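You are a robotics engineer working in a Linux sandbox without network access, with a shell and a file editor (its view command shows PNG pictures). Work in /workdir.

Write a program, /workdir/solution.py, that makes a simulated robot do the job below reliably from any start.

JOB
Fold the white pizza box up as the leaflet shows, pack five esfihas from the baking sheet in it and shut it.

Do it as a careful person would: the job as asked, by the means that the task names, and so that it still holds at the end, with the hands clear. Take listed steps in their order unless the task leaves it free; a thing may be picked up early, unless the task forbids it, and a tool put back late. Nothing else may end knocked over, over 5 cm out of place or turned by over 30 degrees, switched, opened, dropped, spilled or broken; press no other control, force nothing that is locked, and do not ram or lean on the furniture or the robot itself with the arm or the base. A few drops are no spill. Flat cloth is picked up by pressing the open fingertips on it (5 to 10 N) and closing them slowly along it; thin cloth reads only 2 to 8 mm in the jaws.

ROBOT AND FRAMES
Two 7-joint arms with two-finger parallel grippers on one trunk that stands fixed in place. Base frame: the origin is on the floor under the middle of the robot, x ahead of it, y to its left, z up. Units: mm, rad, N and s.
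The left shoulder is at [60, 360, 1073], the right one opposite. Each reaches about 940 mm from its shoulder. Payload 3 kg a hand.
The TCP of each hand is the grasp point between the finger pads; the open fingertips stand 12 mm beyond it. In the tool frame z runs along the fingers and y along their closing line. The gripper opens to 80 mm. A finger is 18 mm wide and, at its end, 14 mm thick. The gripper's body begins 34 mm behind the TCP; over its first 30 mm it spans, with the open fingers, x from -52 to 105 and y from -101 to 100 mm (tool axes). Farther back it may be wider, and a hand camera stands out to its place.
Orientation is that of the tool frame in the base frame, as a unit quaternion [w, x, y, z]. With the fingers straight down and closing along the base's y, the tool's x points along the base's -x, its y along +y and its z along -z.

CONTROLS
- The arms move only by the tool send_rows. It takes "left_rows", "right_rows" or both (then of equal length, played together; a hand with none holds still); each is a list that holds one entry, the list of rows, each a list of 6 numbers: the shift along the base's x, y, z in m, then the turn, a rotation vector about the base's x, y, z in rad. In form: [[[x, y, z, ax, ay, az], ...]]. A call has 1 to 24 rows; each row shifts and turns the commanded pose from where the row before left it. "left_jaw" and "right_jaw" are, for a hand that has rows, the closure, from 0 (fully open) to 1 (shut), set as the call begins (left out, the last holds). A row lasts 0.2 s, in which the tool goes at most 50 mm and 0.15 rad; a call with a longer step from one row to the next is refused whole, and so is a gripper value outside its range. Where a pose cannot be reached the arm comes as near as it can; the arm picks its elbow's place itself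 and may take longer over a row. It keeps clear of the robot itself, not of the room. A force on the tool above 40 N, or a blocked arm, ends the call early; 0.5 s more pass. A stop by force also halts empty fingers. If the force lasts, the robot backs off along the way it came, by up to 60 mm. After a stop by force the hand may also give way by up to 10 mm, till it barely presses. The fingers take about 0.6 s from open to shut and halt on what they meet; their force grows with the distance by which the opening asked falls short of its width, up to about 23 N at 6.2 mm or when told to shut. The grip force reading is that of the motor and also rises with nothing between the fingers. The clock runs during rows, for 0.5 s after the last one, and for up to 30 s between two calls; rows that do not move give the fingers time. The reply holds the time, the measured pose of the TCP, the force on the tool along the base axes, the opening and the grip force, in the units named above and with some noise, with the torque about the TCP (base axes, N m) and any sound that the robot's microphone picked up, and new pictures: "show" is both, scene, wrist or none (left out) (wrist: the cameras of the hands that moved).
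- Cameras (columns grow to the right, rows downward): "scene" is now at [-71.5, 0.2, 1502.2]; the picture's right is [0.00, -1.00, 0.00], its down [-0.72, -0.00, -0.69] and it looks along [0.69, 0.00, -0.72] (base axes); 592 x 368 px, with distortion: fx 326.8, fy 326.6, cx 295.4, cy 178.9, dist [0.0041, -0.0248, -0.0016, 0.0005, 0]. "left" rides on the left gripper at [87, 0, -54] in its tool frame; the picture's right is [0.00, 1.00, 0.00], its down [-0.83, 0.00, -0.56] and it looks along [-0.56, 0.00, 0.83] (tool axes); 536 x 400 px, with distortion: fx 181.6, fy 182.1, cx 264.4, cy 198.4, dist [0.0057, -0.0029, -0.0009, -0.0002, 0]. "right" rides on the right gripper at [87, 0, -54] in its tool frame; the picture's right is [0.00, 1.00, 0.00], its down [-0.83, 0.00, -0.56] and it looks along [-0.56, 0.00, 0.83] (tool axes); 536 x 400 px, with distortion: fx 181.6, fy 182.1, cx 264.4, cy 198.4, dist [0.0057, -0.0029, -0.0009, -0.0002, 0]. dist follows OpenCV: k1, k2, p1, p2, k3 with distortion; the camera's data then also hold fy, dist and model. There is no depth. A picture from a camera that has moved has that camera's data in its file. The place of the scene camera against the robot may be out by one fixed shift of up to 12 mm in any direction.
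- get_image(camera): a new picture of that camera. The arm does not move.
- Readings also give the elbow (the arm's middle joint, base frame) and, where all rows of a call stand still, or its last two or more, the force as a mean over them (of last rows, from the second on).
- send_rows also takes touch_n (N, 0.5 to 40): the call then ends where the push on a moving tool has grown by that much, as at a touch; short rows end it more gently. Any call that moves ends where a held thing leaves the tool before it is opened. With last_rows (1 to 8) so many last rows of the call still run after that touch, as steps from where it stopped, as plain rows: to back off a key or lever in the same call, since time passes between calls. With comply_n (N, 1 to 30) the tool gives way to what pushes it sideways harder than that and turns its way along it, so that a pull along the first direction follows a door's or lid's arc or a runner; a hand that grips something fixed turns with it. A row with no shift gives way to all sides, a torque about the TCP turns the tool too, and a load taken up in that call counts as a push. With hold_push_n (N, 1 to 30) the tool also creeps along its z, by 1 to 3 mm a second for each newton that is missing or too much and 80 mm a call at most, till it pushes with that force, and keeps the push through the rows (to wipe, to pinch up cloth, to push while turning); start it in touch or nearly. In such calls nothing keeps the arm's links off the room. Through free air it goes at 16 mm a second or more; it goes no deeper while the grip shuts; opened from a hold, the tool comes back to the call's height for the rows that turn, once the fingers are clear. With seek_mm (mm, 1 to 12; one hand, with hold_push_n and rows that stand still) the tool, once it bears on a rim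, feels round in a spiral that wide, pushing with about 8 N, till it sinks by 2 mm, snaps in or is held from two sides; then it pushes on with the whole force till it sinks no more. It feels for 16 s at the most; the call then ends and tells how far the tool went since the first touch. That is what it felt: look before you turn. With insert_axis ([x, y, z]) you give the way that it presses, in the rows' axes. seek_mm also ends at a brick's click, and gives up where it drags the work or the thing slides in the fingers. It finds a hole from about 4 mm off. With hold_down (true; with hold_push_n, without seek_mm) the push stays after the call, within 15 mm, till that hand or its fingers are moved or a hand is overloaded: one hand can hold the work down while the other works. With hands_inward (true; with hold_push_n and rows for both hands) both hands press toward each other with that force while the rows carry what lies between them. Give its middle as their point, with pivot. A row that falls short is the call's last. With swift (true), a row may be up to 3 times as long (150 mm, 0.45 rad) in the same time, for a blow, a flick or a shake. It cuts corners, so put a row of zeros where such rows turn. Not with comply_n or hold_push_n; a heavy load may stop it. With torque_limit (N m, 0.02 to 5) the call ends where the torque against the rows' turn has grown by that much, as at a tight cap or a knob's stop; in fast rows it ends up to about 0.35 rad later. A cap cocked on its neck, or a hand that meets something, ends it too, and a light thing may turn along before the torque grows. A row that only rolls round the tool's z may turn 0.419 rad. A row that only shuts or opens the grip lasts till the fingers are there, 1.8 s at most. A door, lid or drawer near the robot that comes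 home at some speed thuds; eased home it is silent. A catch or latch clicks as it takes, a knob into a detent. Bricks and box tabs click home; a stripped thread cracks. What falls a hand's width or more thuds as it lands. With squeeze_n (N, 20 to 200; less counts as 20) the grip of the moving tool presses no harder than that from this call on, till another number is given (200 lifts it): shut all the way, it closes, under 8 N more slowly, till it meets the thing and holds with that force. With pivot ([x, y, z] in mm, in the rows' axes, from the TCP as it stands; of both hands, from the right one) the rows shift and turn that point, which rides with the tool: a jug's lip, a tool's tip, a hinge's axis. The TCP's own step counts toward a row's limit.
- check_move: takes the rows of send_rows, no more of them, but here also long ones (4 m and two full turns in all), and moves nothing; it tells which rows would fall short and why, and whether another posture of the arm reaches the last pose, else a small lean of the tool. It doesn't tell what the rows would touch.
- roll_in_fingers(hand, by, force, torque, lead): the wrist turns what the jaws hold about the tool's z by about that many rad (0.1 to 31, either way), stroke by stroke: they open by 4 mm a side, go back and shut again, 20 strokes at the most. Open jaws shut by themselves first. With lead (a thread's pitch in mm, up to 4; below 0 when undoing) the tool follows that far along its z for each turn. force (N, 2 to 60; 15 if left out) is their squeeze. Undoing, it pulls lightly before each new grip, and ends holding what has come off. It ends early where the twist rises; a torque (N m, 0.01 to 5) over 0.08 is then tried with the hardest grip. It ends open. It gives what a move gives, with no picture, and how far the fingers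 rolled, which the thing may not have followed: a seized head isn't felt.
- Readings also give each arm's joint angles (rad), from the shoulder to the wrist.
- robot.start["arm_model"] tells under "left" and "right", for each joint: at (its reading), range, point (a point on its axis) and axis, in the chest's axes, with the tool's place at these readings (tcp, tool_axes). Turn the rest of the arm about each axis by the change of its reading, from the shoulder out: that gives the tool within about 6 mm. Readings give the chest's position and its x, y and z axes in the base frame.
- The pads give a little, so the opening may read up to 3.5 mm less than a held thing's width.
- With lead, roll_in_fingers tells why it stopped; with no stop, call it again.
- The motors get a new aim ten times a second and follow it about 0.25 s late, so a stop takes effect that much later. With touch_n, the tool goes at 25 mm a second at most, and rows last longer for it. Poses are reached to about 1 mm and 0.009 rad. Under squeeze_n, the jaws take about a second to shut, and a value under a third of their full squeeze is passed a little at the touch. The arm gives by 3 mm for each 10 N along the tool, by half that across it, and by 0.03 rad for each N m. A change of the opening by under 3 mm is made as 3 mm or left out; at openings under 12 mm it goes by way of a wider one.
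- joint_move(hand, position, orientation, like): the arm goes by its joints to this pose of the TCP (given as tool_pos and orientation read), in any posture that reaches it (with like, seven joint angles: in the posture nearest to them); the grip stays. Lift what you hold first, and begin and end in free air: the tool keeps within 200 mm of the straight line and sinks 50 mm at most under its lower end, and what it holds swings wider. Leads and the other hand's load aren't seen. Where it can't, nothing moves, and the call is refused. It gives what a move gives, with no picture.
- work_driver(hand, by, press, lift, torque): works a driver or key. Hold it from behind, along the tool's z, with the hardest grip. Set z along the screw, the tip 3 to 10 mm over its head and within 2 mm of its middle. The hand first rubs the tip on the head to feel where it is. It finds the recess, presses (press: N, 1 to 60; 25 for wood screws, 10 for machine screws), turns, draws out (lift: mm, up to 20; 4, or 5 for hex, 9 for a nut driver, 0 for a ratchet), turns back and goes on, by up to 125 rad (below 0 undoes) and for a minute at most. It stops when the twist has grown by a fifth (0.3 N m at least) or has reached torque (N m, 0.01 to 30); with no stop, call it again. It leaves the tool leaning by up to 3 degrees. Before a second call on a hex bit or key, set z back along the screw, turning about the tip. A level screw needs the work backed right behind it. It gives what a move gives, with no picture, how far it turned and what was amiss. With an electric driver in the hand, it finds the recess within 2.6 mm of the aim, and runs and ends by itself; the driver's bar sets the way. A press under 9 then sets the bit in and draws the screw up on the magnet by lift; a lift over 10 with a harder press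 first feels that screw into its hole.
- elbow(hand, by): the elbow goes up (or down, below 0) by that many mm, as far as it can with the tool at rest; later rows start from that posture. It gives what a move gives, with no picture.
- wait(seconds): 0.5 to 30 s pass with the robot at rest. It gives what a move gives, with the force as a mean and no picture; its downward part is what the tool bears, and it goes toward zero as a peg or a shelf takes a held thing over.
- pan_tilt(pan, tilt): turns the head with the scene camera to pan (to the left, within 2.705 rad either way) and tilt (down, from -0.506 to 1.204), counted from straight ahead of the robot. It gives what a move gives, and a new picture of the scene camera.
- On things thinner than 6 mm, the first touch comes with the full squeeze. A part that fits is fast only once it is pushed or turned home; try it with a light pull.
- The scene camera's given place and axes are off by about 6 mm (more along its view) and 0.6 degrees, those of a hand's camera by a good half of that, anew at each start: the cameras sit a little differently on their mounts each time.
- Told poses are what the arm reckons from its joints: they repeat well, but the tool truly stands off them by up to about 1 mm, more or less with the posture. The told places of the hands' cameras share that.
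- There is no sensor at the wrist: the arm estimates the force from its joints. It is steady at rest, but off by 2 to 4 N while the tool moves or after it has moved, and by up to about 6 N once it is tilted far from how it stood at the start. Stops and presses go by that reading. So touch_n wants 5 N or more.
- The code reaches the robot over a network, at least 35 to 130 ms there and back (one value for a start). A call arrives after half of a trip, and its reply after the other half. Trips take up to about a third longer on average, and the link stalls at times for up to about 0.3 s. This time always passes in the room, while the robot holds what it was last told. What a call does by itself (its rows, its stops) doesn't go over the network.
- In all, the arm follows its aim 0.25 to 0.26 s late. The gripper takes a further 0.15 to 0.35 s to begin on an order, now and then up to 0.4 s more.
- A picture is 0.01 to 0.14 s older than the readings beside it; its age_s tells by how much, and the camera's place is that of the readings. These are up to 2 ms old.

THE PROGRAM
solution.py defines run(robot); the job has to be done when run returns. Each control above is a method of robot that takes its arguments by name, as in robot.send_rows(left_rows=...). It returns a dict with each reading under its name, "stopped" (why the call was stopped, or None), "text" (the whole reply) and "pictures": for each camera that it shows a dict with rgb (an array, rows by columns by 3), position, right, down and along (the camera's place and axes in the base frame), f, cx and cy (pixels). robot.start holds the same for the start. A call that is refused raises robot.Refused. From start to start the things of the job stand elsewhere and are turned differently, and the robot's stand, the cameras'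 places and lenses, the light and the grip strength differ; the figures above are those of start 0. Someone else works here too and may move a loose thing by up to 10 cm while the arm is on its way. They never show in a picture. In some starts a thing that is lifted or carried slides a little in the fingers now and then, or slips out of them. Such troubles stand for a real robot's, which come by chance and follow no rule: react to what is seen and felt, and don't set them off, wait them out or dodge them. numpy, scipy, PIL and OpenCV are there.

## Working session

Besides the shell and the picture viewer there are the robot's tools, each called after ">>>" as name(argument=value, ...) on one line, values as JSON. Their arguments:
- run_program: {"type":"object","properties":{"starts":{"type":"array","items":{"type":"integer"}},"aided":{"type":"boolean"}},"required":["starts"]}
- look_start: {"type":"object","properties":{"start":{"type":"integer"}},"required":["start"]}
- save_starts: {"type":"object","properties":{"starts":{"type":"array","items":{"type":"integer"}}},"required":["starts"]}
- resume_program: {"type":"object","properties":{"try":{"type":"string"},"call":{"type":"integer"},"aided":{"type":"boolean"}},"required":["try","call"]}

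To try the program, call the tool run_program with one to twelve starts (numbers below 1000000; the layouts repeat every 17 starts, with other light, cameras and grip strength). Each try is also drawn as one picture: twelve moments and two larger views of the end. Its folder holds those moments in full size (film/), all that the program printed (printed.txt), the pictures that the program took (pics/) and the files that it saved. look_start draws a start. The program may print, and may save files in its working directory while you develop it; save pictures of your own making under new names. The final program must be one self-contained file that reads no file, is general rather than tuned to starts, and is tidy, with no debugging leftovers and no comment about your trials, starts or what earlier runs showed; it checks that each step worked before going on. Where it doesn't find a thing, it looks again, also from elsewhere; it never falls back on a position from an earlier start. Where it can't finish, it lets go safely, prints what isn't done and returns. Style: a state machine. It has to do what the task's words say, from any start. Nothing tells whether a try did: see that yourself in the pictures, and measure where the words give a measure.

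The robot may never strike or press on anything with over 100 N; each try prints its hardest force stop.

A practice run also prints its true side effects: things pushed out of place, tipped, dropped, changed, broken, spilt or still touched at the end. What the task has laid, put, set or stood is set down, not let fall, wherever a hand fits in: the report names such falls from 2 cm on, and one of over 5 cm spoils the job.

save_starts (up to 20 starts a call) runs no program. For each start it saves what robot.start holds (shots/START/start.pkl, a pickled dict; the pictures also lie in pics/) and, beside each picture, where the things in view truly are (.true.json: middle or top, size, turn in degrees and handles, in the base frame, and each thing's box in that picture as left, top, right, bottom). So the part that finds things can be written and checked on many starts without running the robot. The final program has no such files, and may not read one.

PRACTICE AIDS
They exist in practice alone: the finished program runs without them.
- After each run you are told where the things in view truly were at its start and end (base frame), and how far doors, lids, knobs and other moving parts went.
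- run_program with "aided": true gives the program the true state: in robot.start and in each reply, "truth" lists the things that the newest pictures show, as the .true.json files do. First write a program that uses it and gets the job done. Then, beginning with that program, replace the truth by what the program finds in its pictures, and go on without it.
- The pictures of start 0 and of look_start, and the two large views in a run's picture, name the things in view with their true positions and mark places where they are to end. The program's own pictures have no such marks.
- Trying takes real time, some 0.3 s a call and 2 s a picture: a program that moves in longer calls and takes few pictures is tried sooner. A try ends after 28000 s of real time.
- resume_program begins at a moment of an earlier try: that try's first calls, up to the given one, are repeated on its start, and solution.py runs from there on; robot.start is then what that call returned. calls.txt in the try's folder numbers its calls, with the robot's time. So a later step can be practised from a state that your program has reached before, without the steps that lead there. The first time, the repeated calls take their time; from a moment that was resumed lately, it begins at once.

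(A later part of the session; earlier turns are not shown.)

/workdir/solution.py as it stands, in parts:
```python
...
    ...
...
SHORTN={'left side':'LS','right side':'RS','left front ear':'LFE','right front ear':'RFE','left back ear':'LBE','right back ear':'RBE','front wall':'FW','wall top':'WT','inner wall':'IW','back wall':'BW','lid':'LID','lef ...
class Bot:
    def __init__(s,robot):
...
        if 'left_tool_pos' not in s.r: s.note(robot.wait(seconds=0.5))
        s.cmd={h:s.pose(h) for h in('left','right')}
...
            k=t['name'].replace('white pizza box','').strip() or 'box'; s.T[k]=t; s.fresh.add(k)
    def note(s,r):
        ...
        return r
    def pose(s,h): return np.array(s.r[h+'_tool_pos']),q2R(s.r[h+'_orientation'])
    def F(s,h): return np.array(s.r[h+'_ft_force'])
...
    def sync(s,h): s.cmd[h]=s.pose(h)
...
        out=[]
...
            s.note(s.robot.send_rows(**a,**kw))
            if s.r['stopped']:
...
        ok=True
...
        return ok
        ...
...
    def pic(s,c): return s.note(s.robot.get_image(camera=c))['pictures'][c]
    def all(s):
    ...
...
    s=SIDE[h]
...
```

View /workdir/tmp/lay.png

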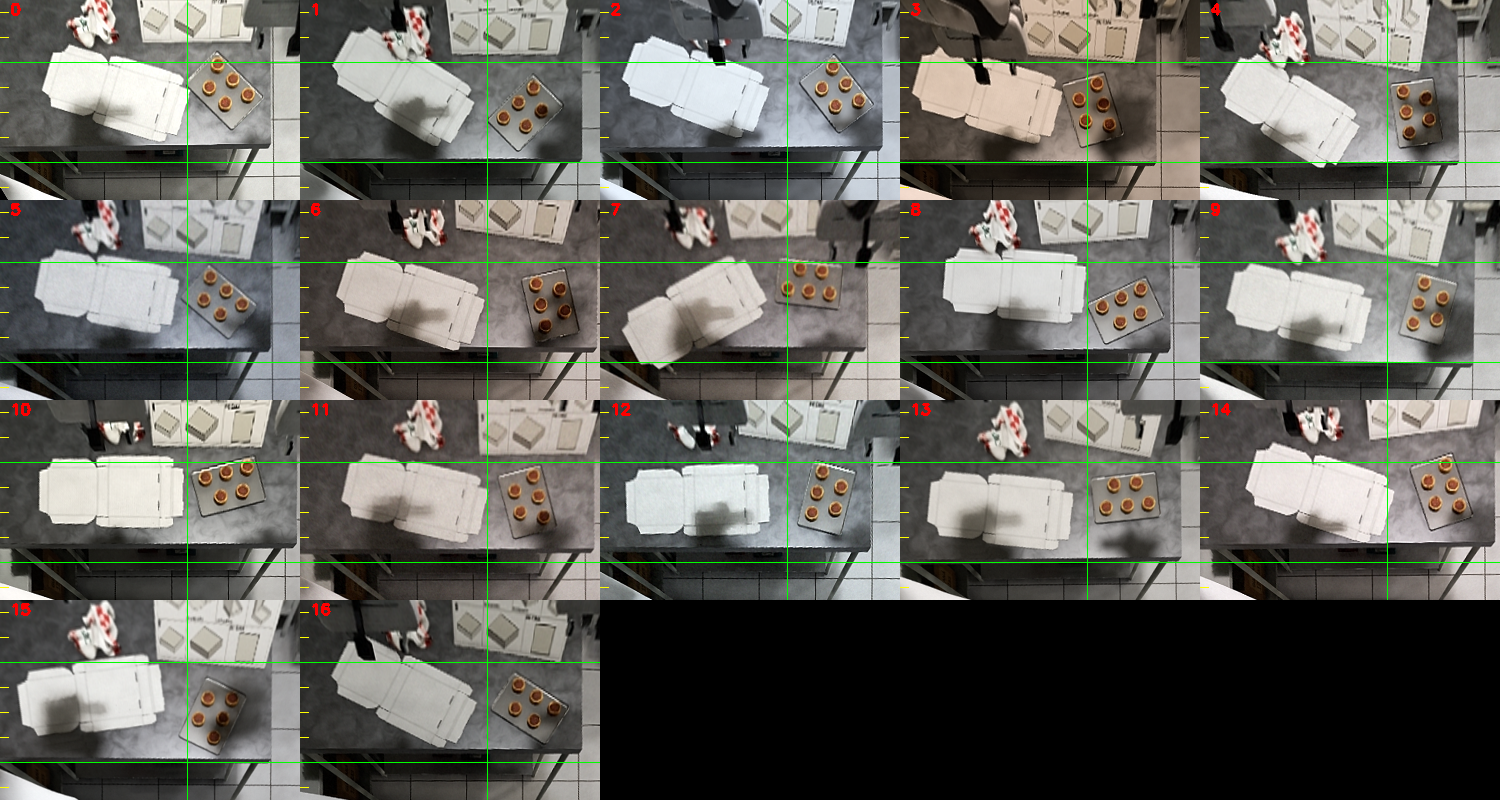

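View /workdir/runs/034_start13/film.png

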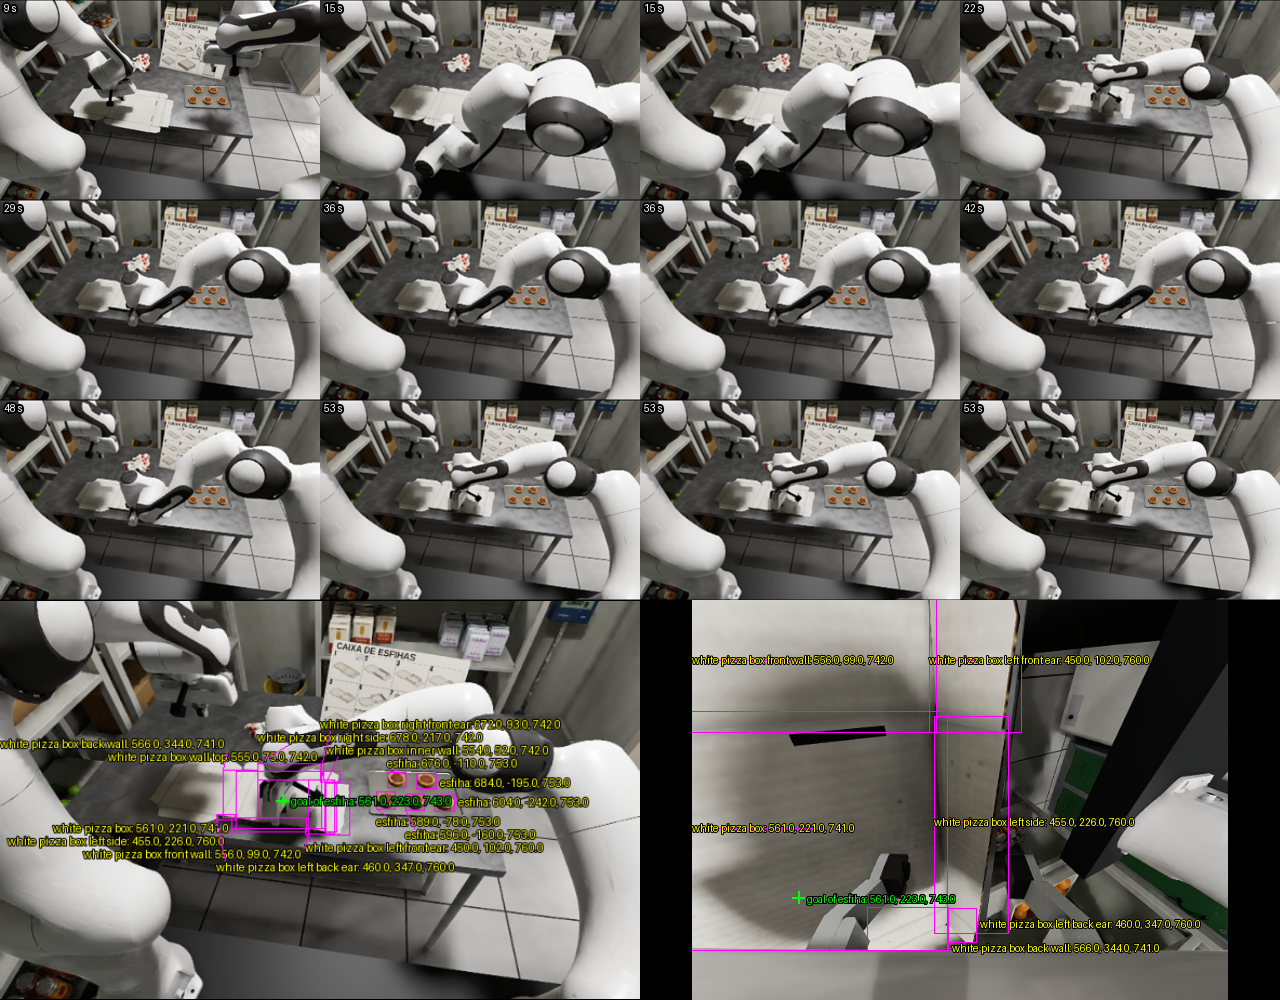

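```bash
cd /workdir
cat > lib2.py <<'E'
import numpy as np
from scipy.spatial.transform import Rotation as Rot
np.set_printoptions(precision=1,suppress=True,linewidth=200)
def q2R(q): return Rot.from_quat([q[1],q[2],q[3],q[0]]).as_matrix()
DOWN=np.diag([-1.,1,-1])
def rv(v): return Rot.from_rotvec(v).as_matrix()
def vr(R): return Rot.from_matrix(R).as_rotvec()
def Rx(d): return rv([np.radians(d),0,0])
def Ry(d): return rv([0,np.radians(d),0])
def Rz(d): return rv([0,0,np.radians(d)])
A=lambda *v: np.array(v,float)
sind=lambda a: np.sin(np.radians(a))
cosd=lambda a: np.cos(np.radians(a))
X,Y,Z=np.eye(3)
L,R_='left','right'
def tool(cam,lx=0,ly=0):
    "hand pointing down, camera towards heading cam, top leaning lx/ly degrees towards +x/+y"
    return Rx(-ly)@Ry(lx)@Rz(cam-180)@DOWN
class Frame:
    def __init__(s,c,B): s.c,s.B=np.array(c,float),B
    def W(s,p): return s.c+s.B@np.asarray(p,float)
    def loc(s,p): return s.B.T@(np.asarray(p)-s.c)
    def tip(s,p,R,off=(0,0,12)):
        Rw=s.B@R; return s.W(p)-Rw@A(*off),Rw
    def sub(s,p,R=np.eye(3)): return Frame(s.W(p),s.B@R)
SHORTN={'left side':'LS','right side':'RS','left front ear':'LFE','right front ear':'RFE','left back ear':'LBE','right back ear':'RBE','front wall':'FW','wall top':'WT','inner wall':'IW','back wall':'BW','lid':'LID','left lid wing':'LW','right lid wing':'RW','lid flap':'FL'}
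class Bot:
    def __init__(s,robot):
        s.robot=robot; s.r={}; s.T={}; s.fresh=set(); s.note(robot.start); s.f=None; s.last={}
        if 'left_tool_pos' not in s.r: s.note(robot.wait(seconds=0.5))
        s.cmd={h:s.pose(h) for h in('left','right')}
    def truth(s,tr):
        for t in tr or []:
            k=t['name'].replace('white pizza box','').strip() or 'box'; s.T[k]=t; s.fresh.add(k)
    def note(s,r):
        s.r={**s.r,**r}
        if r.get('truth'): s.fresh=set(); s.truth(r['truth'])
        return r
    def pose(s,h): return np.array(s.r[h+'_tool_pos']),q2R(s.r[h+'_orientation'])
    def F(s,h): return np.array(s.r[h+'_ft_force'])
    def gap(s,h): return s.r[h+'_finger_gap']
    def sync(s,h): s.cmd[h]=s.pose(h)
    def angles(s,every=False):
        out=[]
        for k,t in s.T.items():
            if 'now' in t and k in s.fresh and (abs(t['now']-s.last.get(k,0))>1.5 or every and abs(t['now'])>1):
                out.append(f"{SHORTN.get(k,k)}={t['now']:.0f}"); s.last[k]=t['now']
        if 'box' in s.fresh:
            t=s.T['box']; out.append("box %d %d %d y%d t%d"%(*t['centre'],t['yaw'],t['tilt']))
        return ' '.join(out)
    def move(s,ways,jaws={},step=45,turn=0.14,**kw):
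        rows={h:[] for h in ways}; cur={h:s.cmd[h] for h in ways}
        for i in range(len(next(iter(ways.values())))):
            d={h:(ways[h][i][0]-cur[h][0],vr(ways[h][i][1]@cur[h][1].T)) for h in ways}
            n=int(max(1,*[np.ceil(max(np.linalg.norm(a)/step,np.linalg.norm(w)/turn)) for a,w in d.values()]))
            for h,(a,w) in d.items(): rows[h]+=[list(a/n/1000)+list(w/n)]*n; cur[h]=ways[h][i]
        for i in range(0,len(next(iter(rows.values()))),24):
            a={h+'_rows':[rows[h][i:i+24]] for h in ways}; a.update({h+'_jaw':j for h,j in jaws.items() if j is not None})
            s.note(s.robot.send_rows(**a,**kw))
            if s.r['stopped']:
                if 'touch_n' not in kw: print('  STOP',s.r['stopped'][:120])
                for h in ways: s.sync(h)
                return False
        ok=True
        for h in ways:
            s.cmd[h]=cur[h]; e=s.pose(h)[0]-cur[h][0]; w=np.degrees(np.linalg.norm(vr(s.pose(h)[1]@cur[h][1].T)))
            if (np.linalg.norm(e)>12 or w>6) and 'hold_push_n' not in kw:
                print('  SHORT',h,e,round(w),s.r['text'].split('time_s')[0][:160]); s.sync(h); ok=False
        snd=[l for l in s.r['text'].split('\n') if 'sound' in l.lower() or 'heard' in l.lower()]
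        if snd: print('  ',snd)
        return ok
    def path(s,h,way,jaw=None,**kw): return s.move({h:way},{h:jaw},**kw)
    def go(s,h,pose,**kw): return s.path(h,[pose],**kw)
    def still(s,h,n,jaw=None,**kw):
        a={h+'_rows':[[[0]*6]*n]}
        if jaw is not None: a[h+'_jaw']=jaw
        return s.note(s.robot.send_rows(**a,**kw))
    def grip(s,h,gap,n=4):
        s.still(h,n,jaw=1-gap/80)
        if gap>0: s.sync(h)
    def back(s,h,d):
        p,R=s.cmd[h]; return p-d*R[:,2],R
    def shifted(s,h,v):
        p,R=s.cmd[h]; return p+v,R
    def pic(s,c): return s.note(s.robot.get_image(camera=c))['pictures'][c]
    def all(s):
        s.truth(s.robot.check_move(left_rows=[[[0]*6]]).get('truth')); return s.angles(True)
    def frame(s):
        s.all(); t=s.T['box']; s.f=Frame(A(t['centre'][0],t['centre'][1],740),Rz(t['yaw'])); return s.f
    def tipat(s,h,off=(0,0,12)):
        p,R=s.pose(h); return p+R@A(*off)
    def log(s,tag,*hs):
        print(tag,*[f"{h[0]} {s.f.loc(s.tipat(h))} F{s.f.B.T@s.F(h)} g{s.gap(h):.0f}" for h in hs],'|',s.angles())
    def hold(s,h,f,p,R,n=20,jaw=0):
        s.path(h,[f.tip((*p,80),R),f.tip((*p,10),R)],jaw=jaw)
        s.go(h,f.tip((*p,-4),R),touch_n=6,step=4)
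        s.still(h,8,hold_push_n=n,hold_down=True)
    def unhold(s,h,dz=70):
        s.sync(h); s.go(h,s.shifted(h,Z*dz),step=25); s.sync(h)
E
cat > steps2.py <<'E'
SIDE={R_:-1,L:1}
def gt(f,h,th,rt,y=0,back=0):
    "pose of hand h holding its side wall at th degrees"
    s=SIDE[h]
    return f.tip(A(s*(96.4+(rt+back)*cosd(th)),y,1.4+(rt+back)*sind(th)),tool(90*s,lx=s*(90-th)))
def between(f,g,k):
    return Frame(f.c+(g.c-f.c)*k,rv(vr(g.B@f.B.T)*k)@f.B)
def near_side(b,f,work):
    h=R_
    b.path(h,[gt(f,h,60,12,back=100),gt(f,h,35,12,back=55)],jaw=0.1)
    b.go(h,gt(f,h,35,12)); b.grip(h,0,5); b.log('shut',h)
    g=f.sub((40,0,3))
    b.path(h,[gt(g,h,t,17) for t in (50,80,100,118,90,58)],step=20,turn=0.12); b.log('gt',h)
    up=g.sub((0,0,60)); air=work.sub((0,0,60))
    b.path(h,[gt(between(up,air,k),h,56,17) for k in (0,.25,.5,.75,1)],step=25); b.f=work; b.log('air',h)
def far_side(b,f):
    h=L; air=f.sub((0,0,60))
    b.path(h,[gt(air,h,70,12,back=110),gt(air,h,42,12,back=55)],jaw=0)
    b.go(h,gt(air,h,42,12)); b.log('at',h); b.pic(L); b.grip(h,0,5); b.log('shut',h,R_)
    st=[(60,50),(30,65),(3,80),(3,100),(3,80),(3,55)]
    b.move({h:[gt(f.sub((0,0,z)),h,t,15) for z,t in st],R_:[gt(f.sub((0,0,z)),R_,56,17) for z,t in st]},step=20,turn=0.12); b.log('gt',h,R_)
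    b.grip(h,40); b.go(h,b.back(h,50)); b.log('off',h)
def pushover(b,h,f,ang,r=33,y=0):
    s=SIDE[h]; R=tool(0 if s>0 else 180)
    P=lambda u,z: f.tip((s*(96.4-u+9),y,1.4+z),R)
    pt=lambda t:(-r*cosd(t)-1.4*sind(t),r*sind(t)-1.4*cosd(t))
    b.path(h,[P(-40,75),P(-40,22)],jaw=1)
    b.path(h,[P(-26,22),P(-12,28)]+[P(*pt(t)) for t in (90,105,120,135,150,ang)],step=10); b.log('over',h)
    for i in range(2):
        e=f.loc(b.tipat(h))[2]-1.4-pt(ang)[1]
        b.go(h,b.shifted(h,-Z*e*1.1)); b.log('over',h)
    b.path(h,[P(*pt(t)) for t in (140,115,95)]+[P(-15,36),P(-15,80)],step=20); b.log('off',h)
E
cat > mk.sh <<'E'
cat lib2.py steps2.py e.py > solution.py
E
cat > e.py <<'E'
def run(robot):
    b=Bot(robot); f=b.frame()
    work=Frame(A(408+140,215,740),Rz(50))
    near_side(b,f,work); far_side(b,work)
    f=b.frame(); pushover(b,L,f,163)
    b.hold(L,f,(68,0),tool(0,lx=12)); b.log('hold',L)
    b.grip(R_,40); b.go(R_,b.back(R_,50))
    f=b.frame(); pushover(b,R_,f,163)
    print(b.all()); b.pic('scene')
E
./mk.sh
```

```text
(no output)
```

>>> resume_program(try="031_start13", call=9, aided=true)

```text
start 13: the program ran to its end; ended at 67 s after 32 calls; force stops 1, the hardest at 40 N; side effects: esfiha box is still touched; picture: runs/035_start13/film.png
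truly, at the start (base frame, mm): white pizza box middle [590.0, 247.0, 741.0], turned -6.0 degrees; esfiha middle [684.0, -195.0, 753.0], turned 75.0 degrees; white pizza box inside top [590.0, 249.0, 743.0], turned -6.0 degrees; esfiha middle [604.0, -242.0, 753.0], turned 5.0 degrees; esfiha middle [589.0, -78.0, 753.0], turned -75.0 degrees; esfiha middle [596.0, -160.0, 753.0], turned 145.0 degrees; esfiha middle [676.0, -110.0, 753.0], turned -145.0 degrees; white pizza box back wall middle [603.0, 369.0, 741.0], turned to -0.0 degrees (shut 90.0, open 0.0); white pizza box left side middle [473.0, 260.0, 741.0], turned to 0.0 degrees (shut 90.0, open 0.0); baking sheet middle [638.0, -156.0, 745.0], turned 5.0 degrees; white pizza box right side middle [706.0, 234.0, 741.0], turned to 0.0 degrees (shut 90.0, open 0.0); white pizza box left back ear middle [487.0, 381.0, 741.0], turned to 0.0 degrees (shut 90.0, open 0.0); white pizza box front wall middle [576.0, 126.0, 741.0], turned to -0.0 degrees (shut 90.0, open 0.0); white pizza box right back ear middle [719.0, 355.0, 741.0], turned to 0.0 degrees (shut 90.0, open 0.0); white pizza box wall top middle [573.0, 102.0, 741.0], turned to 0.0 degrees (shut 90.0, open 0.0); white pizza box left front ear middle [460.0, 137.0, 741.0], turned to 0.0 degrees (shut 90.0, open 0.0)
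truly, at the end (base frame, mm): white pizza box middle [553.0, 220.0, 741.0], turned 50.0 degrees; esfiha middle [684.0, -195.0, 753.0], turned 75.0 degrees; white pizza box inside top [552.0, 221.0, 743.0], turned 50.0 degrees; esfiha middle [604.0, -242.0, 753.0], turned 5.0 degrees; esfiha middle [589.0, -78.0, 753.0], turned -75.0 degrees; esfiha middle [596.0, -160.0, 753.0], turned 145.0 degrees; esfiha middle [676.0, -110.0, 753.0], turned -145.0 degrees; white pizza box right side middle [629.0, 309.0, 742.0], turned to 1.0 degrees (shut 90.0, open 0.0); white pizza box left side middle [487.0, 143.0, 762.0], turned to 75.4 degrees (shut 90.0, open 0.0); white pizza box right back ear middle [536.0, 388.0, 742.0], turned to 0.5 degrees (shut 90.0, open 0.0); white pizza box right front ear middle [723.0, 229.0, 742.0], turned to 0.3 degrees (shut 90.0, open 0.0); white pizza box back wall middle [460.0, 299.0, 742.0], turned to 0.1 degrees (shut 90.0, open 0.0); white pizza box left back ear middle [392.0, 217.0, 760.0], turned to -14.5 degrees (shut 90.0, open 0.0); white pizza box front wall middle [646.0, 141.0, 742.0], turned to 0.1 degrees (shut 90.0, open 0.0); white pizza box left front ear middle [577.0, 58.0, 760.0], turned to -14.5 degrees (shut 90.0, open 0.0); white pizza box wall top middle [664.0, 125.0, 742.0], turned to -0.0 degrees (shut 90.0, open 0.0)
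truly, parts that move: white pizza box back wall turns from 90 (shut) to 0 (open) degrees: -0 at the start, -0.7 to 0.1 on the way, 0.1 at the end; white pizza box left side turns from 90 (shut) to 0 (open) degrees: 0 at the start, 0 to 143.2 on the way, 75.4 at the end; white pizza box right side turns from 90 (shut) to 0 (open) degrees: 0 at the start, 0 to 1.2 on the way, 1 at the end; white pizza box left back ear turns from 90 (shut) to 0 (open) degrees: 0 at the start, -15.8 to 0.2 on the way, -14.5 at the end; white pizza box front wall turns from 90 (shut) to 0 (open) degrees: -0 at the start, -0 to 0.2 on the way, 0.1 at the end; white pizza box right back ear turns from 90 (shut) to 0 (open) degrees: 0 at the start, 0 to 0.5 on the way, 0.5 at the end; white pizza box wall top turns from 90 (shut) to 0 (open) degrees: 0 at the start, 0 to 0 on the way, -0 at the end; white pizza box left front ear turns from 90 (shut) to 0 (open) degrees: 0 at the start, -15.8 to 0 on the way, -14.5 at the end
shut r [-105.7   -0.2   10. ] F[1.5 0.8 5.4] g3 | LS=32 box 503 224 741 y-3 t0
gt r [-65.1   0.2  19.2] F[0.1 0.2 2.2] g3 | LS=57 box 538 222 743 y-3 t1
air r [-105.6    0.3   75.2] F[-0.8  0.6  1.9] g3 | LS=42 box 546 213 776 y50 t15
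at l [105.2  -0.1  69.2] F[-0.4  0.2  0.2] g80 | box 546 213 776 y50 t15
shut l [104.8  -0.2  69.5] F[-0.6  0.2  0.2] g0 r [-105.6   -0.    75.1] F[0.1 1.4 0.5] g3 | box 546 213 776 y50 t15
gt l [105.    0.2  16.9] F[-0.5 -1.2 -0.7] g0 r [-105.4    0.4   18.6] F[1.5 1.  2.1] g3 | LS=55 box 548 216 743 y50 t1
off l [133.8   0.5  57.9] F[-0.7 -1.1 -1.3] g40 | box 548 216 743 y50 t1
over l [78.3  1.2  8.3] F[ 0.6 -0.8  0.4] g0 | box 548 216 743 y50 t1
over l [78.3  1.1 12.6] F[ 0.1 -0.6 -0.7] g0 | box 548 216 743 y50 t1
over l [78.3  1.1 12.5] F[ 0.1 -0.6 -0.6] g0 | box 548 216 743 y50 t1
off l [124.1   0.9  76.8] F[-0.6 -1.  -0.2] g0 | box 548 216 743 y50 t1
hold l [72.2  1.   4.7] F[ 0.9  7.4 21.9] g80 | box 548 215 743 y50 t1
  SHORT right [-5.4 -6.7 13.9] 0 
over r [-82.9  -0.2  26.3] F[-3.6  0.6  5.9] g0 | LS=135 box 548 215 741 y50 t0
over r [-79.3  -0.1  22.4] F[-5.3  0.4 24.5] g0 | LBE=-16 LS=143 LFE=-16 box 548 215 741 y50 t0
  STOP stopped in row 1 (right hand): the force on the tool passed its limit at 40 N (the readings are from after the stop); th
over r [-74.5  -0.   23.1] F[2.1 0.2 3.5] g0 | LS=141 box 553 220 741 y50 t0
off r [-122.    -0.3   77.5] F[-0.3 -0.9  1.6] g0 | LS=75 box 553 220 741 y50 t0
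LBE=-14 LS=75 LFE=-14 box 553 220 741 y50 t0
```

```bash
cd /workdir
python3 - <<'E'
s=open('steps2.py').read()
s=s.replace("(50,80,100,118,90,58)","(50,80,100,118,90,58,42)").replace("h,56,17) for k","h,41,17) for k")
s=s.replace("R_,56,17) for z,t in st]","R_,41+(60-z)/4,17) for z,t in st]")
s=s.replace("b.path(h,[gt(air,h,70,12,back=110),gt(air,h,42,12,back=55)],jaw=0)","b.path(h,[gt(air.sub((50,0,0)),h,70,12,back=90),gt(air.sub((50,0,0)),h,42,12)],jaw=0)")
s=s.replace("(90,105,120,135,150,ang)","(90,105,120,ang)").replace("(140,115,95)","(115,95)").replace("for i in range(2):","for i in range(1):")
open('steps2.py','w').write(s)
E
cat > e.py <<'E'
def run(robot):
    b=Bot(robot); f=b.frame()
    work=Frame(A(408+140,215,740),Rz(50))
    near_side(b,f,work); far_side(b,work)
    f=b.frame(); pushover(b,L,f,138)
    b.hold(L,f,(68,0),tool(0,lx=12)); b.log('hold',L)
    b.grip(R_,40); b.go(R_,b.back(R_,50))
    f=b.frame(); pushover(b,R_,f,138)
    print(b.all()); b.pic('scene')
E
./mk.sh
```

```text
(no output)
```

>>> resume_program(try="031_start13", call=9, aided=true)

```text
start 13: the program ran to its end; ended at 70 s after 31 calls; force stops 0; side effects: esfiha box is still touched; picture: runs/036_start13/film.png
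truly, at the start (base frame, mm): white pizza box middle [590.0, 247.0, 741.0], turned -6.0 degrees; esfiha middle [684.0, -195.0, 753.0], turned 75.0 degrees; white pizza box inside top [590.0, 249.0, 743.0], turned -6.0 degrees; esfiha middle [604.0, -242.0, 753.0], turned 5.0 degrees; esfiha middle [589.0, -78.0, 753.0], turned -75.0 degrees; esfiha middle [596.0, -160.0, 753.0], turned 145.0 degrees; esfiha middle [676.0, -110.0, 753.0], turned -145.0 degrees; white pizza box back wall middle [603.0, 369.0, 741.0], turned to -0.0 degrees (shut 90.0, open 0.0); white pizza box left side middle [473.0, 260.0, 741.0], turned to 0.0 degrees (shut 90.0, open 0.0); baking sheet middle [638.0, -156.0, 745.0], turned 5.0 degrees; white pizza box right side middle [706.0, 234.0, 741.0], turned to 0.0 degrees (shut 90.0, open 0.0); white pizza box left back ear middle [487.0, 381.0, 741.0], turned to 0.0 degrees (shut 90.0, open 0.0); white pizza box front wall middle [576.0, 126.0, 741.0], turned to -0.0 degrees (shut 90.0, open 0.0); white pizza box right back ear middle [719.0, 355.0, 741.0], turned to 0.0 degrees (shut 90.0, open 0.0); white pizza box wall top middle [573.0, 102.0, 741.0], turned to 0.0 degrees (shut 90.0, open 0.0); white pizza box left front ear middle [460.0, 137.0, 741.0], turned to 0.0 degrees (shut 90.0, open 0.0)
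truly, at the end (base frame, mm): white pizza box middle [549.0, 215.0, 741.0], turned 50.0 degrees; esfiha middle [684.0, -195.0, 753.0], turned 75.0 degrees; esfiha middle [604.0, -242.0, 753.0], turned 5.0 degrees; esfiha middle [589.0, -78.0, 753.0], turned -75.0 degrees; esfiha middle [596.0, -160.0, 753.0], turned 145.0 degrees; esfiha middle [676.0, -110.0, 753.0], turned -145.0 degrees; white pizza box right side middle [624.0, 305.0, 742.0], turned to 1.0 degrees (shut 90.0, open 0.0); white pizza box left side middle [482.0, 137.0, 761.0], turned to 71.9 degrees (shut 90.0, open 0.0); white pizza box right back ear middle [531.0, 383.0, 742.0], turned to 0.2 degrees (shut 90.0, open 0.0); white pizza box right front ear middle [719.0, 225.0, 742.0], turned to 0.2 degrees (shut 90.0, open 0.0); white pizza box left back ear middle [389.0, 215.0, 761.0], turned to -0.6 degrees (shut 90.0, open 0.0); white pizza box back wall middle [455.0, 294.0, 742.0], turned to 0.1 degrees (shut 90.0, open 0.0); white pizza box left front ear middle [577.0, 57.0, 761.0], turned to -0.6 degrees (shut 90.0, open 0.0); white pizza box front wall middle [642.0, 137.0, 742.0], turned to 0.2 degrees (shut 90.0, open 0.0); white pizza box wall top middle [661.0, 121.0, 742.0], turned to -0.0 degrees (shut 90.0, open 0.0); white pizza box inner wall middle [678.0, 106.0, 742.0], turned to -0.0 degrees (shut 90.0, open 0.0)
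truly, parts that move: white pizza box back wall turns from 90 (shut) to 0 (open) degrees: -0 at the start, -1.9 to 0.1 on the way, 0.1 at the end; white pizza box left side turns from 90 (shut) to 0 (open) degrees: 0 at the start, 0 to 137.9 on the way, 71.9 at the end; white pizza box right side turns from 90 (shut) to 0 (open) degrees: 0 at the start, 0 to 1.3 on the way, 1 at the end; white pizza box left back ear turns from 90 (shut) to 0 (open) degrees: 0 at the start, -6.5 to 0.2 on the way, -0.6 at the end; white pizza box front wall turns from 90 (shut) to 0 (open) degrees: -0 at the start, -0 to 0.2 on the way, 0.2 at the end; white pizza box right back ear turns from 90 (shut) to 0 (open) degrees: 0 at the start, 0 to 0.2 on the way, 0.2 at the end; white pizza box wall top turns from 90 (shut) to 0 (open) degrees: 0 at the start, 0 to 0 on the way, -0 at the end; white pizza box left front ear turns from 90 (shut) to 0 (open) degrees: 0 at the start, -6.5 to 0 on the way, -0.6 at the end
shut r [-106.     0.4    9.9] F[3.3 0.5 2. ] g3 | LS=32 box 503 224 741 y-3 t0
gt r [-69.5   0.6  16.8] F[0.  1.  2.1] g3 | LS=42 box 537 222 744 y-3 t1
air r [-108.7    1.4   72.5] F[0.1 1.5 1.3] g3 | BW=-2 LS=30 box 546 215 782 y50 t12
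at l [104.6   0.2  69.9] F[-0.1 -0.6  0.1] g80 | box 546 215 782 y50 t12
shut l [105.    0.4  69.6] F[-0.2 -0.7  0. ] g0 r [-108.7    1.3   72.6] F[-0.2  1.7  0.5] g3 | box 546 215 782 y50 t12
gt l [104.6   0.6  17.1] F[-0.4 -0.6 -0.3] g0 r [-106.     0.7   18.7] F[0.4 1.1 1. ] g3 | BW=0 LS=54 box 547 216 743 y50 t1
off l [132.8   0.8  58.2] F[-0.7 -1.2 -0.5] g40 | box 548 216 743 y50 t1
over l [85.   1.9 20.1] F[ 0.4 -0.8  0.5] g0 | box 548 216 743 y50 t1
over l [84.7  1.3 25.2] F[-0.3 -0.5 -1. ] g0 | box 548 216 743 y50 t1
off l [123.9   1.3  77.6] F[ 0.3 -0.9 -0.2] g0 | box 548 216 743 y50 t1
hold l [71.6  1.3  4.8] F[-2.1  7.3 19.8] g80 | box 548 216 743 y50 t1
over r [-82.1   0.4  26.1] F[-4.2  0.   7.6] g0 | LBE=-3 LS=136 LFE=-3 box 549 215 741 y50 t0
over r [-81.3   0.4  25.3] F[-4.1  0.4  8.5] g0 | LBE=-6 LS=138 LFE=-6 box 549 215 741 y50 t0
off r [-119.5    0.2   80.5] F[ 0.5  1.2 -0.4] g0 | LBE=-1 LS=72 LFE=-1 box 549 215 741 y50 t0
LS=72 box 549 215 741 y50 t0
```

```bash
cd /workdir
python3 - <<'E'
s=open('steps2.py').read()
s=s.replace("up=g.sub((0,0,60)); air=work.sub((0,0,60))","up=g.sub((0,0,77)); air=work.sub((0,0,80))").replace("air=f.sub((0,0,60))","air=f.sub((0,0,80))")
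s=s.replace("b.path(h,[gt(between(up,air,k),h,41,17) for k in (0,.25,.5,.75,1)],step=25)","b.path(h,[gt(between(up,air,k),h,t,17) for k,t in ((0,38),(.25,34),(.5,30),(.75,30),(1,30))],step=25)")
s=s.replace("st=[(60,50),(30,65),(3,80),(3,100),(3,80),(3,55)]","st=[(60,50),(30,65),(3,80),(3,105),(3,80),(3,55)]")
s=s.replace("R_,41+(60-z)/4,17) for z,t in st]","R_,30+(80-z)/3,17) for z,t in st]")
open('steps2.py','w').write(s)
E
./mk.sh
```

```text
(no output)
```

>>> resume_program(try="031_start13", call=9, aided=true)

```text
start 13: the program ran to its end; ended at 69 s after 31 calls; force stops 0; side effects: esfiha box is still touched; picture: runs/037_start13/film.png
truly, at the start (base frame, mm): white pizza box middle [590.0, 247.0, 741.0], turned -6.0 degrees; esfiha middle [684.0, -195.0, 753.0], turned 75.0 degrees; white pizza box inside top [590.0, 249.0, 743.0], turned -6.0 degrees; esfiha middle [604.0, -242.0, 753.0], turned 5.0 degrees; esfiha middle [589.0, -78.0, 753.0], turned -75.0 degrees; esfiha middle [596.0, -160.0, 753.0], turned 145.0 degrees; esfiha middle [676.0, -110.0, 753.0], turned -145.0 degrees; white pizza box back wall middle [603.0, 369.0, 741.0], turned to -0.0 degrees (shut 90.0, open 0.0); white pizza box left side middle [473.0, 260.0, 741.0], turned to 0.0 degrees (shut 90.0, open 0.0); baking sheet middle [638.0, -156.0, 745.0], turned 5.0 degrees; white pizza box right side middle [706.0, 234.0, 741.0], turned to 0.0 degrees (shut 90.0, open 0.0); white pizza box left back ear middle [487.0, 381.0, 741.0], turned to 0.0 degrees (shut 90.0, open 0.0); white pizza box front wall middle [576.0, 126.0, 741.0], turned to -0.0 degrees (shut 90.0, open 0.0); white pizza box right back ear middle [719.0, 355.0, 741.0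], turned to 0.0 degrees (shut 90.0, open 0.0); white pizza box wall top middle [573.0, 102.0, 741.0], turned to 0.0 degrees (shut 90.0, open 0.0); white pizza box left front ear middle [460.0, 137.0, 741.0], turned to 0.0 degrees (shut 90.0, open 0.0)
truly, at the end (base frame, mm): white pizza box middle [549.0, 216.0, 741.0], turned 50.0 degrees; esfiha middle [684.0, -195.0, 753.0], turned 75.0 degrees; esfiha middle [604.0, -242.0, 753.0], turned 5.0 degrees; esfiha middle [589.0, -78.0, 753.0], turned -75.0 degrees; esfiha middle [596.0, -160.0, 753.0], turned 145.0 degrees; white pizza box right side middle [616.0, 296.0, 760.0], turned to 66.9 degrees (shut 90.0, open 0.0); white pizza box left side middle [482.0, 136.0, 761.0], turned to 68.5 degrees (shut 90.0, open 0.0); white pizza box right back ear middle [523.0, 374.0, 760.0], turned to 0.2 degrees (shut 90.0, open 0.0); white pizza box right front ear middle [711.0, 216.0, 760.0], turned to 0.1 degrees (shut 90.0, open 0.0); white pizza box back wall middle [455.0, 295.0, 742.0], turned to 0.2 degrees (shut 90.0, open 0.0); white pizza box front wall middle [642.0, 137.0, 742.0], turned to 0.2 degrees (shut 90.0, open 0.0); white pizza box left back ear middle [388.0, 214.0, 760.0], turned to -1.1 degrees (shut 90.0, open 0.0); white pizza box left front ear middle [576.0, 56.0, 760.0], turned to -1.1 degrees (shut 90.0, open 0.0); white pizza box wall top middle [661.0, 122.0, 742.0], turned to -0.0 degrees (shut 90.0, open 0.0); white pizza box inner wall middle [678.0, 107.0, 742.0], turned to -0.0 degrees (shut 90.0, open 0.0); white pizza box right lid wing middle [433.0, 454.0, 742.0], turned to 0.7 degrees (shut 90.0, open 0.0)
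truly, parts that move: white pizza box back wall turns from 90 (shut) to 0 (open) degrees: -0 at the start, -3.5 to 0.2 on the way, 0.2 at the end; white pizza box left side turns from 90 (shut) to 0 (open) degrees: 0 at the start, 0 to 134.8 on the way, 68.5 at the end; white pizza box right side turns from 90 (shut) to 0 (open) degrees: 0 at the start, 0 to 130.1 on the way, 66.9 at the end; white pizza box left back ear turns from 90 (shut) to 0 (open) degrees: 0 at the start, -1.1 to 0.2 on the way, -1.1 at the end; white pizza box front wall turns from 90 (shut) to 0 (open) degrees: -0 at the start, -0 to 0.2 on the way, 0.2 at the end; white pizza box right back ear turns from 90 (shut) to 0 (open) degrees: 0 at the start, 0 to 0.2 on the way, 0.2 at the end; white pizza box wall top turns from 90 (shut) to 0 (open) degrees: 0 at the start, 0 to 0 on the way, -0 at the end; white pizza box left front ear turns from 90 (shut) to 0 (open) degrees: 0 at the start, -1.1 to 0 on the way, -1.1 at the end
shut r [-106.4    0.6   10.1] F[2.6 1.  3.1] g3 | LS=32 box 503 224 741 y-3 t0
gt r [-69.6   0.4  16.8] F[0.  1.2 1.8] g3 | LS=42 box 538 221 744 y-3 t1
air r [-112.     1.1   90.2] F[-1.2  0.6 -1.1] g3 | BW=-3 LS=26 box 547 216 812 y50 t5
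at l [105.8   0.7  88.9] F[ 2.2 -1.8 -0.3] g80 | box 547 216 814 y50 t4
shut l [103.5   0.5  89.6] F[-3.9 -0.9  0.8] g3 r [-110.4    0.4   89.4] F[ 1.9  0.1 -1.5] g3 | RS=38 LS=32 box 549 217 823 y50 t2
gt l [102.5   0.3  17.3] F[-4.6 -0.2  0.7] g3 r [-104.7    0.7   20.1] F[ 2.6 -0.7  0.6] g3 | RS=52 LS=57 box 549 217 749 y50 t2
off l [133.5   0.3  57.7] F[-1.3 -0.7 -0.8] g40 | BW=0 RS=47 LS=55 box 548 217 743 y50 t1
over l [85.5 -0.8 24.8] F[ 5.7 -1.1  3.7] g0 | RS=129 box 546 215 743 y50 t1
over l [85.2 -0.9 24.3] F[ 5.3 -1.3  3.8] g0 | box 546 215 743 y50 t1
off l [122.1   0.2  78. ] F[ 0.2 -0.4 -0.8] g0 | RS=67 box 548 217 743 y50 t1
hold l [69.5 -0.2  4.9] F[-2.7  7.9 22.6] g80 | box 548 216 743 y50 t1
over r [-84.1   0.9  28.4] F[-2.8  0.   6.6] g0 | LS=130 box 549 216 741 y50 t0
over r [-83.5   0.9  25.3] F[-4.5 -0.   6.5] g0 | LS=135 box 549 216 741 y50 t0
off r [-122.5   -0.1   83.5] F[ 2.  -1.   1.4] g0 | LS=68 box 549 216 741 y50 t0
RS=67 LBE=-1 LS=68 LFE=-1 box 549 216 741 y50 t0
```

```bash
cd /workdir; cat >> steps2.py <<'E'
def ear(b,h,f,e,a,ang,r=33,u=15):
    "fold the ear at end e (+1 back, -1 front) of hand h's side, which stands at a degrees"
    s=SIDE[h]; g=f.sub((s*96.4,e*98.3,1.4),Ry(s*(90-a))); R=tool(0 if s>0 else 180)
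    def P(t,gap=0,up=0):
        d=A(-s*sind(t),e*cosd(t),0); n=A(s*cosd(t),e*sind(t),0)
        return g.tip(r*d+n*(1.35+gap+9*abs(n[0])+13.3*abs(n[1]))+Z*(u+up),R)
    b.path(h,[P(0,10,55),P(0,10)],jaw=1)
    b.path(h,[P(t) for t in np.linspace(15,ang,7)],step=15); b.log('ear',h)
    b.path(h,[P(ang-25),P(ang-25,0,55)],step=25); b.log('off',h)
E
cat > e.py <<'E'
def run(robot):
    b=Bot(robot); f=b.frame()
    ear(b,R_,f,-1,69,100); b.pic(R_)
    ear(b,R_,f,1,69,130); b.pic(R_)
    print(b.all()); b.pic('scene')
E
./mk.sh; tail -3 runs/037_start13/calls.txt
```

```text
38 69.0 s send_rows
39 69.1 s check_move
40 69.1 s get_image
```

>>> resume_program(try="037_start13", call=30, aided=true)

```text
start 13: the program ran to its end; ended at 68 s after 11 calls; force stops 1, the hardest at 40 N; side effects: check towel was pushed out of place; esfiha box left side is still touched; esfiha box left dust is still touched; picture: runs/038_start13/film.png
truly, at the start (base frame, mm): white pizza box middle [590.0, 247.0, 741.0], turned -6.0 degrees; esfiha middle [684.0, -195.0, 753.0], turned 75.0 degrees; white pizza box inside top [590.0, 249.0, 743.0], turned -6.0 degrees; esfiha middle [604.0, -242.0, 753.0], turned 5.0 degrees; esfiha middle [589.0, -78.0, 753.0], turned -75.0 degrees; esfiha middle [596.0, -160.0, 753.0], turned 145.0 degrees; esfiha middle [676.0, -110.0, 753.0], turned -145.0 degrees; white pizza box back wall middle [603.0, 369.0, 741.0], turned to -0.0 degrees (shut 90.0, open 0.0); white pizza box left side middle [473.0, 260.0, 741.0], turned to 0.0 degrees (shut 90.0, open 0.0); baking sheet middle [638.0, -156.0, 745.0], turned 5.0 degrees; white pizza box right side middle [706.0, 234.0, 741.0], turned to 0.0 degrees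 (shut 90.0, open 0.0); white pizza box left back ear middle [487.0, 381.0, 741.0], turned to 0.0 degrees (shut 90.0, open 0.0); white pizza box front wall middle [576.0, 126.0, 741.0], turned to -0.0 degrees (shut 90.0, open 0.0); white pizza box right back ear middle [719.0, 355.0, 741.0], turned to 0.0 degrees (shut 90.0, open 0.0); white pizza box wall top middle [573.0, 102.0, 741.0], turned to 0.0 degrees (shut 90.0, open 0.0); white pizza box left front ear middle [460.0, 137.0, 741.0], turned to 0.0 degrees (shut 90.0, open 0.0)
truly, at the end (base frame, mm): white pizza box middle [423.0, 120.0, 819.0], turned -91.0 degrees; esfiha middle [683.0, -196.0, 753.0], turned 76.0 degrees; white pizza box inside top [425.0, 121.0, 820.0], turned -91.0 degrees; esfiha middle [604.0, -243.0, 753.0], turned 6.0 degrees; esfiha middle [570.0, -95.0, 753.0], turned -69.0 degrees; esfiha middle [595.0, -162.0, 753.0], turned 146.0 degrees; esfiha middle [658.0, -145.0, 753.0], turned -135.0 degrees; white pizza box left side middle [423.0, 212.0, 822.0], turned to 110.0 degrees (shut 90.0, open 0.0); white pizza box left lid wing middle [661.0, 218.0, 766.0], turned to -9.6 degrees (shut 90.0, open 0.0); white pizza box left back ear middle [545.0, 212.0, 828.0], turned to -1.3 degrees (shut 90.0, open 0.0); white pizza box left front ear middle [304.0, 197.0, 813.0], turned to 35.4 degrees (shut 90.0, open 0.0); white pizza box front wall middle [302.0, 119.0, 808.0], turned to -13.1 degrees (shut 90.0, open 0.0); white pizza box wall top middle [279.0, 118.0, 801.0], turned to -1.0 degrees (shut 90.0, open 0.0); white pizza box back wall middle [545.0, 119.0, 818.0], turned to -19.6 degrees (shut 90.0, open 0.0); white pizza box lid middle [657.0, 112.0, 788.0], turned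 to 1.8 degrees (shut 90.0, open 0.0); white pizza box inner wall middle [257.0, 117.0, 795.0], turned to 1.0 degrees (shut 90.0, open 0.0)
truly, parts that move: white pizza box back wall turns from 90 (shut) to 0 (open) degrees: -0 at the start, -19.6 to 1.3 on the way, -19.6 at the end; white pizza box left side turns from 90 (shut) to 0 (open) degrees: 0 at the start, 0 to 110 on the way, 110 at the end; white pizza box right side turns from 90 (shut) to 0 (open) degrees: 0 at the start, 0 to 130.1 on the way, 65.7 at the end; white pizza box left back ear turns from 90 (shut) to 0 (open) degrees: 0 at the start, -1.4 to 0.2 on the way, -1.3 at the end; white pizza box front wall turns from 90 (shut) to 0 (open) degrees: -0 at the start, -13.1 to 1 on the way, -13.1 at the end; white pizza box right back ear turns from 90 (shut) to 0 (open) degrees: 0 at the start, 0 to 0.2 on the way, 0.2 at the end; white pizza box wall top turns from 90 (shut) to 0 (open) degrees: 0 at the start, -1.2 to 0.9 on the way, -1 at the end; white pizza box left front ear turns from 90 (shut) to 0 (open) degrees: 0 at the start, 0 to 38.5 on the way, 35.4 at the end
  STOP stopped in row 14 (right hand): the force on the tool passed its limit at 40 N (the readings are from after the stop); t
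ear r [ -68.9 -107.7   26.5] F[1.  2.4 1.9] g3 | LS=92 LFE=32 box 665 38 757 y-38 t3
off r [ -96.1 -121.9   74.2] F[ 1.2  2.9 -0.5] g3 | LS=82 LFE=38 BW=-6 LW=-2 box 656 7 787 y-40 t9
ear r [-72.7  93.2  25.3] F[-14.1   2.8   3.4] g22 | LS=99 LFE=35 BW=-2 FW=-4 LW=3 LID=4 box 437 126 748 y-92 t4
off r [-88.8 101.9  73.8] F[-0.9 -5.2 -4. ] g22 | LS=110 BW=-20 FW=-13 LW=-10 LID=2 box 423 120 819 y-91 t11
LS=110 LBE=-1 LFE=36 BW=-20 FW=-13 LW=-10 LID=2 box 423 120 819 y-91 t11
```

>>> resume_program(try="037_start13", call=40, aided=true)

```text
start 13: the program ran to its end; ended at 81 s after 11 calls; force stops 0; side effects: esfiha box is still touched; picture: runs/039_start13/film.png
truly, at the start (base frame, mm): white pizza box middle [590.0, 247.0, 741.0], turned -6.0 degrees; esfiha middle [684.0, -195.0, 753.0], turned 75.0 degrees; white pizza box inside top [590.0, 249.0, 743.0], turned -6.0 degrees; esfiha middle [604.0, -242.0, 753.0], turned 5.0 degrees; esfiha middle [589.0, -78.0, 753.0], turned -75.0 degrees; esfiha middle [596.0, -160.0, 753.0], turned 145.0 degrees; esfiha middle [676.0, -110.0, 753.0], turned -145.0 degrees; white pizza box back wall middle [603.0, 369.0, 741.0], turned to -0.0 degrees (shut 90.0, open 0.0); white pizza box left side middle [473.0, 260.0, 741.0], turned to 0.0 degrees (shut 90.0, open 0.0); baking sheet middle [638.0, -156.0, 745.0], turned 5.0 degrees; white pizza box right side middle [706.0, 234.0, 741.0], turned to 0.0 degrees (shut 90.0, open 0.0); white pizza box left back ear middle [487.0, 381.0, 741.0], turned to 0.0 degrees (shut 90.0, open 0.0); white pizza box front wall middle [576.0, 126.0, 741.0], turned to -0.0 degrees (shut 90.0, open 0.0); white pizza box right back ear middle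 [719.0, 355.0, 741.0], turned to 0.0 degrees (shut 90.0, open 0.0); white pizza box wall top middle [573.0, 102.0, 741.0], turned to 0.0 degrees (shut 90.0, open 0.0); white pizza box left front ear middle [460.0, 137.0, 741.0], turned to 0.0 degrees (shut 90.0, open 0.0)
truly, at the end (base frame, mm): white pizza box middle [549.0, 216.0, 741.0], turned 50.0 degrees; white pizza box inside top [548.0, 217.0, 743.0], turned 50.0 degrees; esfiha middle [604.0, -242.0, 753.0], turned 5.0 degrees; esfiha middle [596.0, -160.0, 753.0], turned 145.0 degrees; esfiha middle [676.0, -110.0, 753.0], turned -145.0 degrees; white pizza box right side middle [616.0, 296.0, 760.0], turned to 66.8 degrees (shut 90.0, open 0.0); white pizza box left back ear middle [411.0, 218.0, 770.0], turned to 67.7 degrees (shut 90.0, open 0.0); white pizza box right back ear middle [523.0, 374.0, 760.0], turned to 0.2 degrees (shut 90.0, open 0.0); white pizza box left side middle [481.0, 135.0, 760.0], turned to 62.4 degrees (shut 90.0, open 0.0); white pizza box right front ear middle [711.0, 216.0, 760.0], turned to 0.1 degrees (shut 90.0, open 0.0); white pizza box back wall middle [456.0, 295.0, 742.0], turned to 0.2 degrees (shut 90.0, open 0.0); white pizza box front wall middle [643.0, 137.0, 742.0], turned to 0.2 degrees (shut 90.0, open 0.0); white pizza box left lid wing middle [294.0, 289.0, 742.0], turned to 0.0 degrees (shut 90.0, open 0.0); white pizza box wall top middle [661.0, 122.0, 742.0], turned to -0.0 degrees (shut 90.0, open 0.0); white pizza box lid middle [366.0, 370.0, 742.0], turned to -0.2 degrees (shut 90.0, open 0.0); white pizza box inner wall middle [679.0, 107.0, 742.0], turned to -0.0 degrees (shut 90.0, open 0.0)
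truly, parts that move: white pizza box back wall turns from 90 (shut) to 0 (open) degrees: -0 at the start, -0 to 0.2 on the way, 0.2 at the end; white pizza box left side turns from 90 (shut) to 0 (open) degrees: 0 at the start, 0 to 134.8 on the way, 62.4 at the end; white pizza box right side turns from 90 (shut) to 0 (open) degrees: 0 at the start, 0 to 66.9 on the way, 66.8 at the end; white pizza box left back ear turns from 90 (shut) to 0 (open) degrees: 0 at the start, -1.1 to 134.8 on the way, 67.7 at the end; white pizza box front wall turns from 90 (shut) to 0 (open) degrees: -0 at the start, -0 to 0.2 on the way, 0.2 at the end; white pizza box right back ear turns from 90 (shut) to 0 (open) degrees: 0 at the start, 0 to 0.2 on the way, 0.2 at the end; white pizza box wall top turns from 90 (shut) to 0 (open) degrees: 0 at the start, 0 to 0 on the way, -0 at the end; white pizza box left front ear turns from 90 (shut) to 0 (open) degrees: 0 at the start, -1.1 to 107.7 on the way, 53 at the end
ear r [ -68.9 -108.7   28.4] F[ 1.3 -2.   2.3] g0 | LS=80 LFE=108 box 549 216 741 y50 t0
off r [ -95.5 -122.6   76.2] F[ 0.8 -0.8  0.4] g0 | LS=66 LFE=53 box 549 216 741 y50 t0
ear r [-67.4  89.8  27.8] F[2.  3.  3.3] g0 | LS=70 LBE=135 box 549 216 741 y50 t0
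off r [-87.8 104.8  78.6] F[1.5 0.4 0.9] g0 | LS=62 LBE=68 box 549 216 741 y50 t0
RS=67 LS=62 LBE=68 box 549 216 741 y50 t0
```

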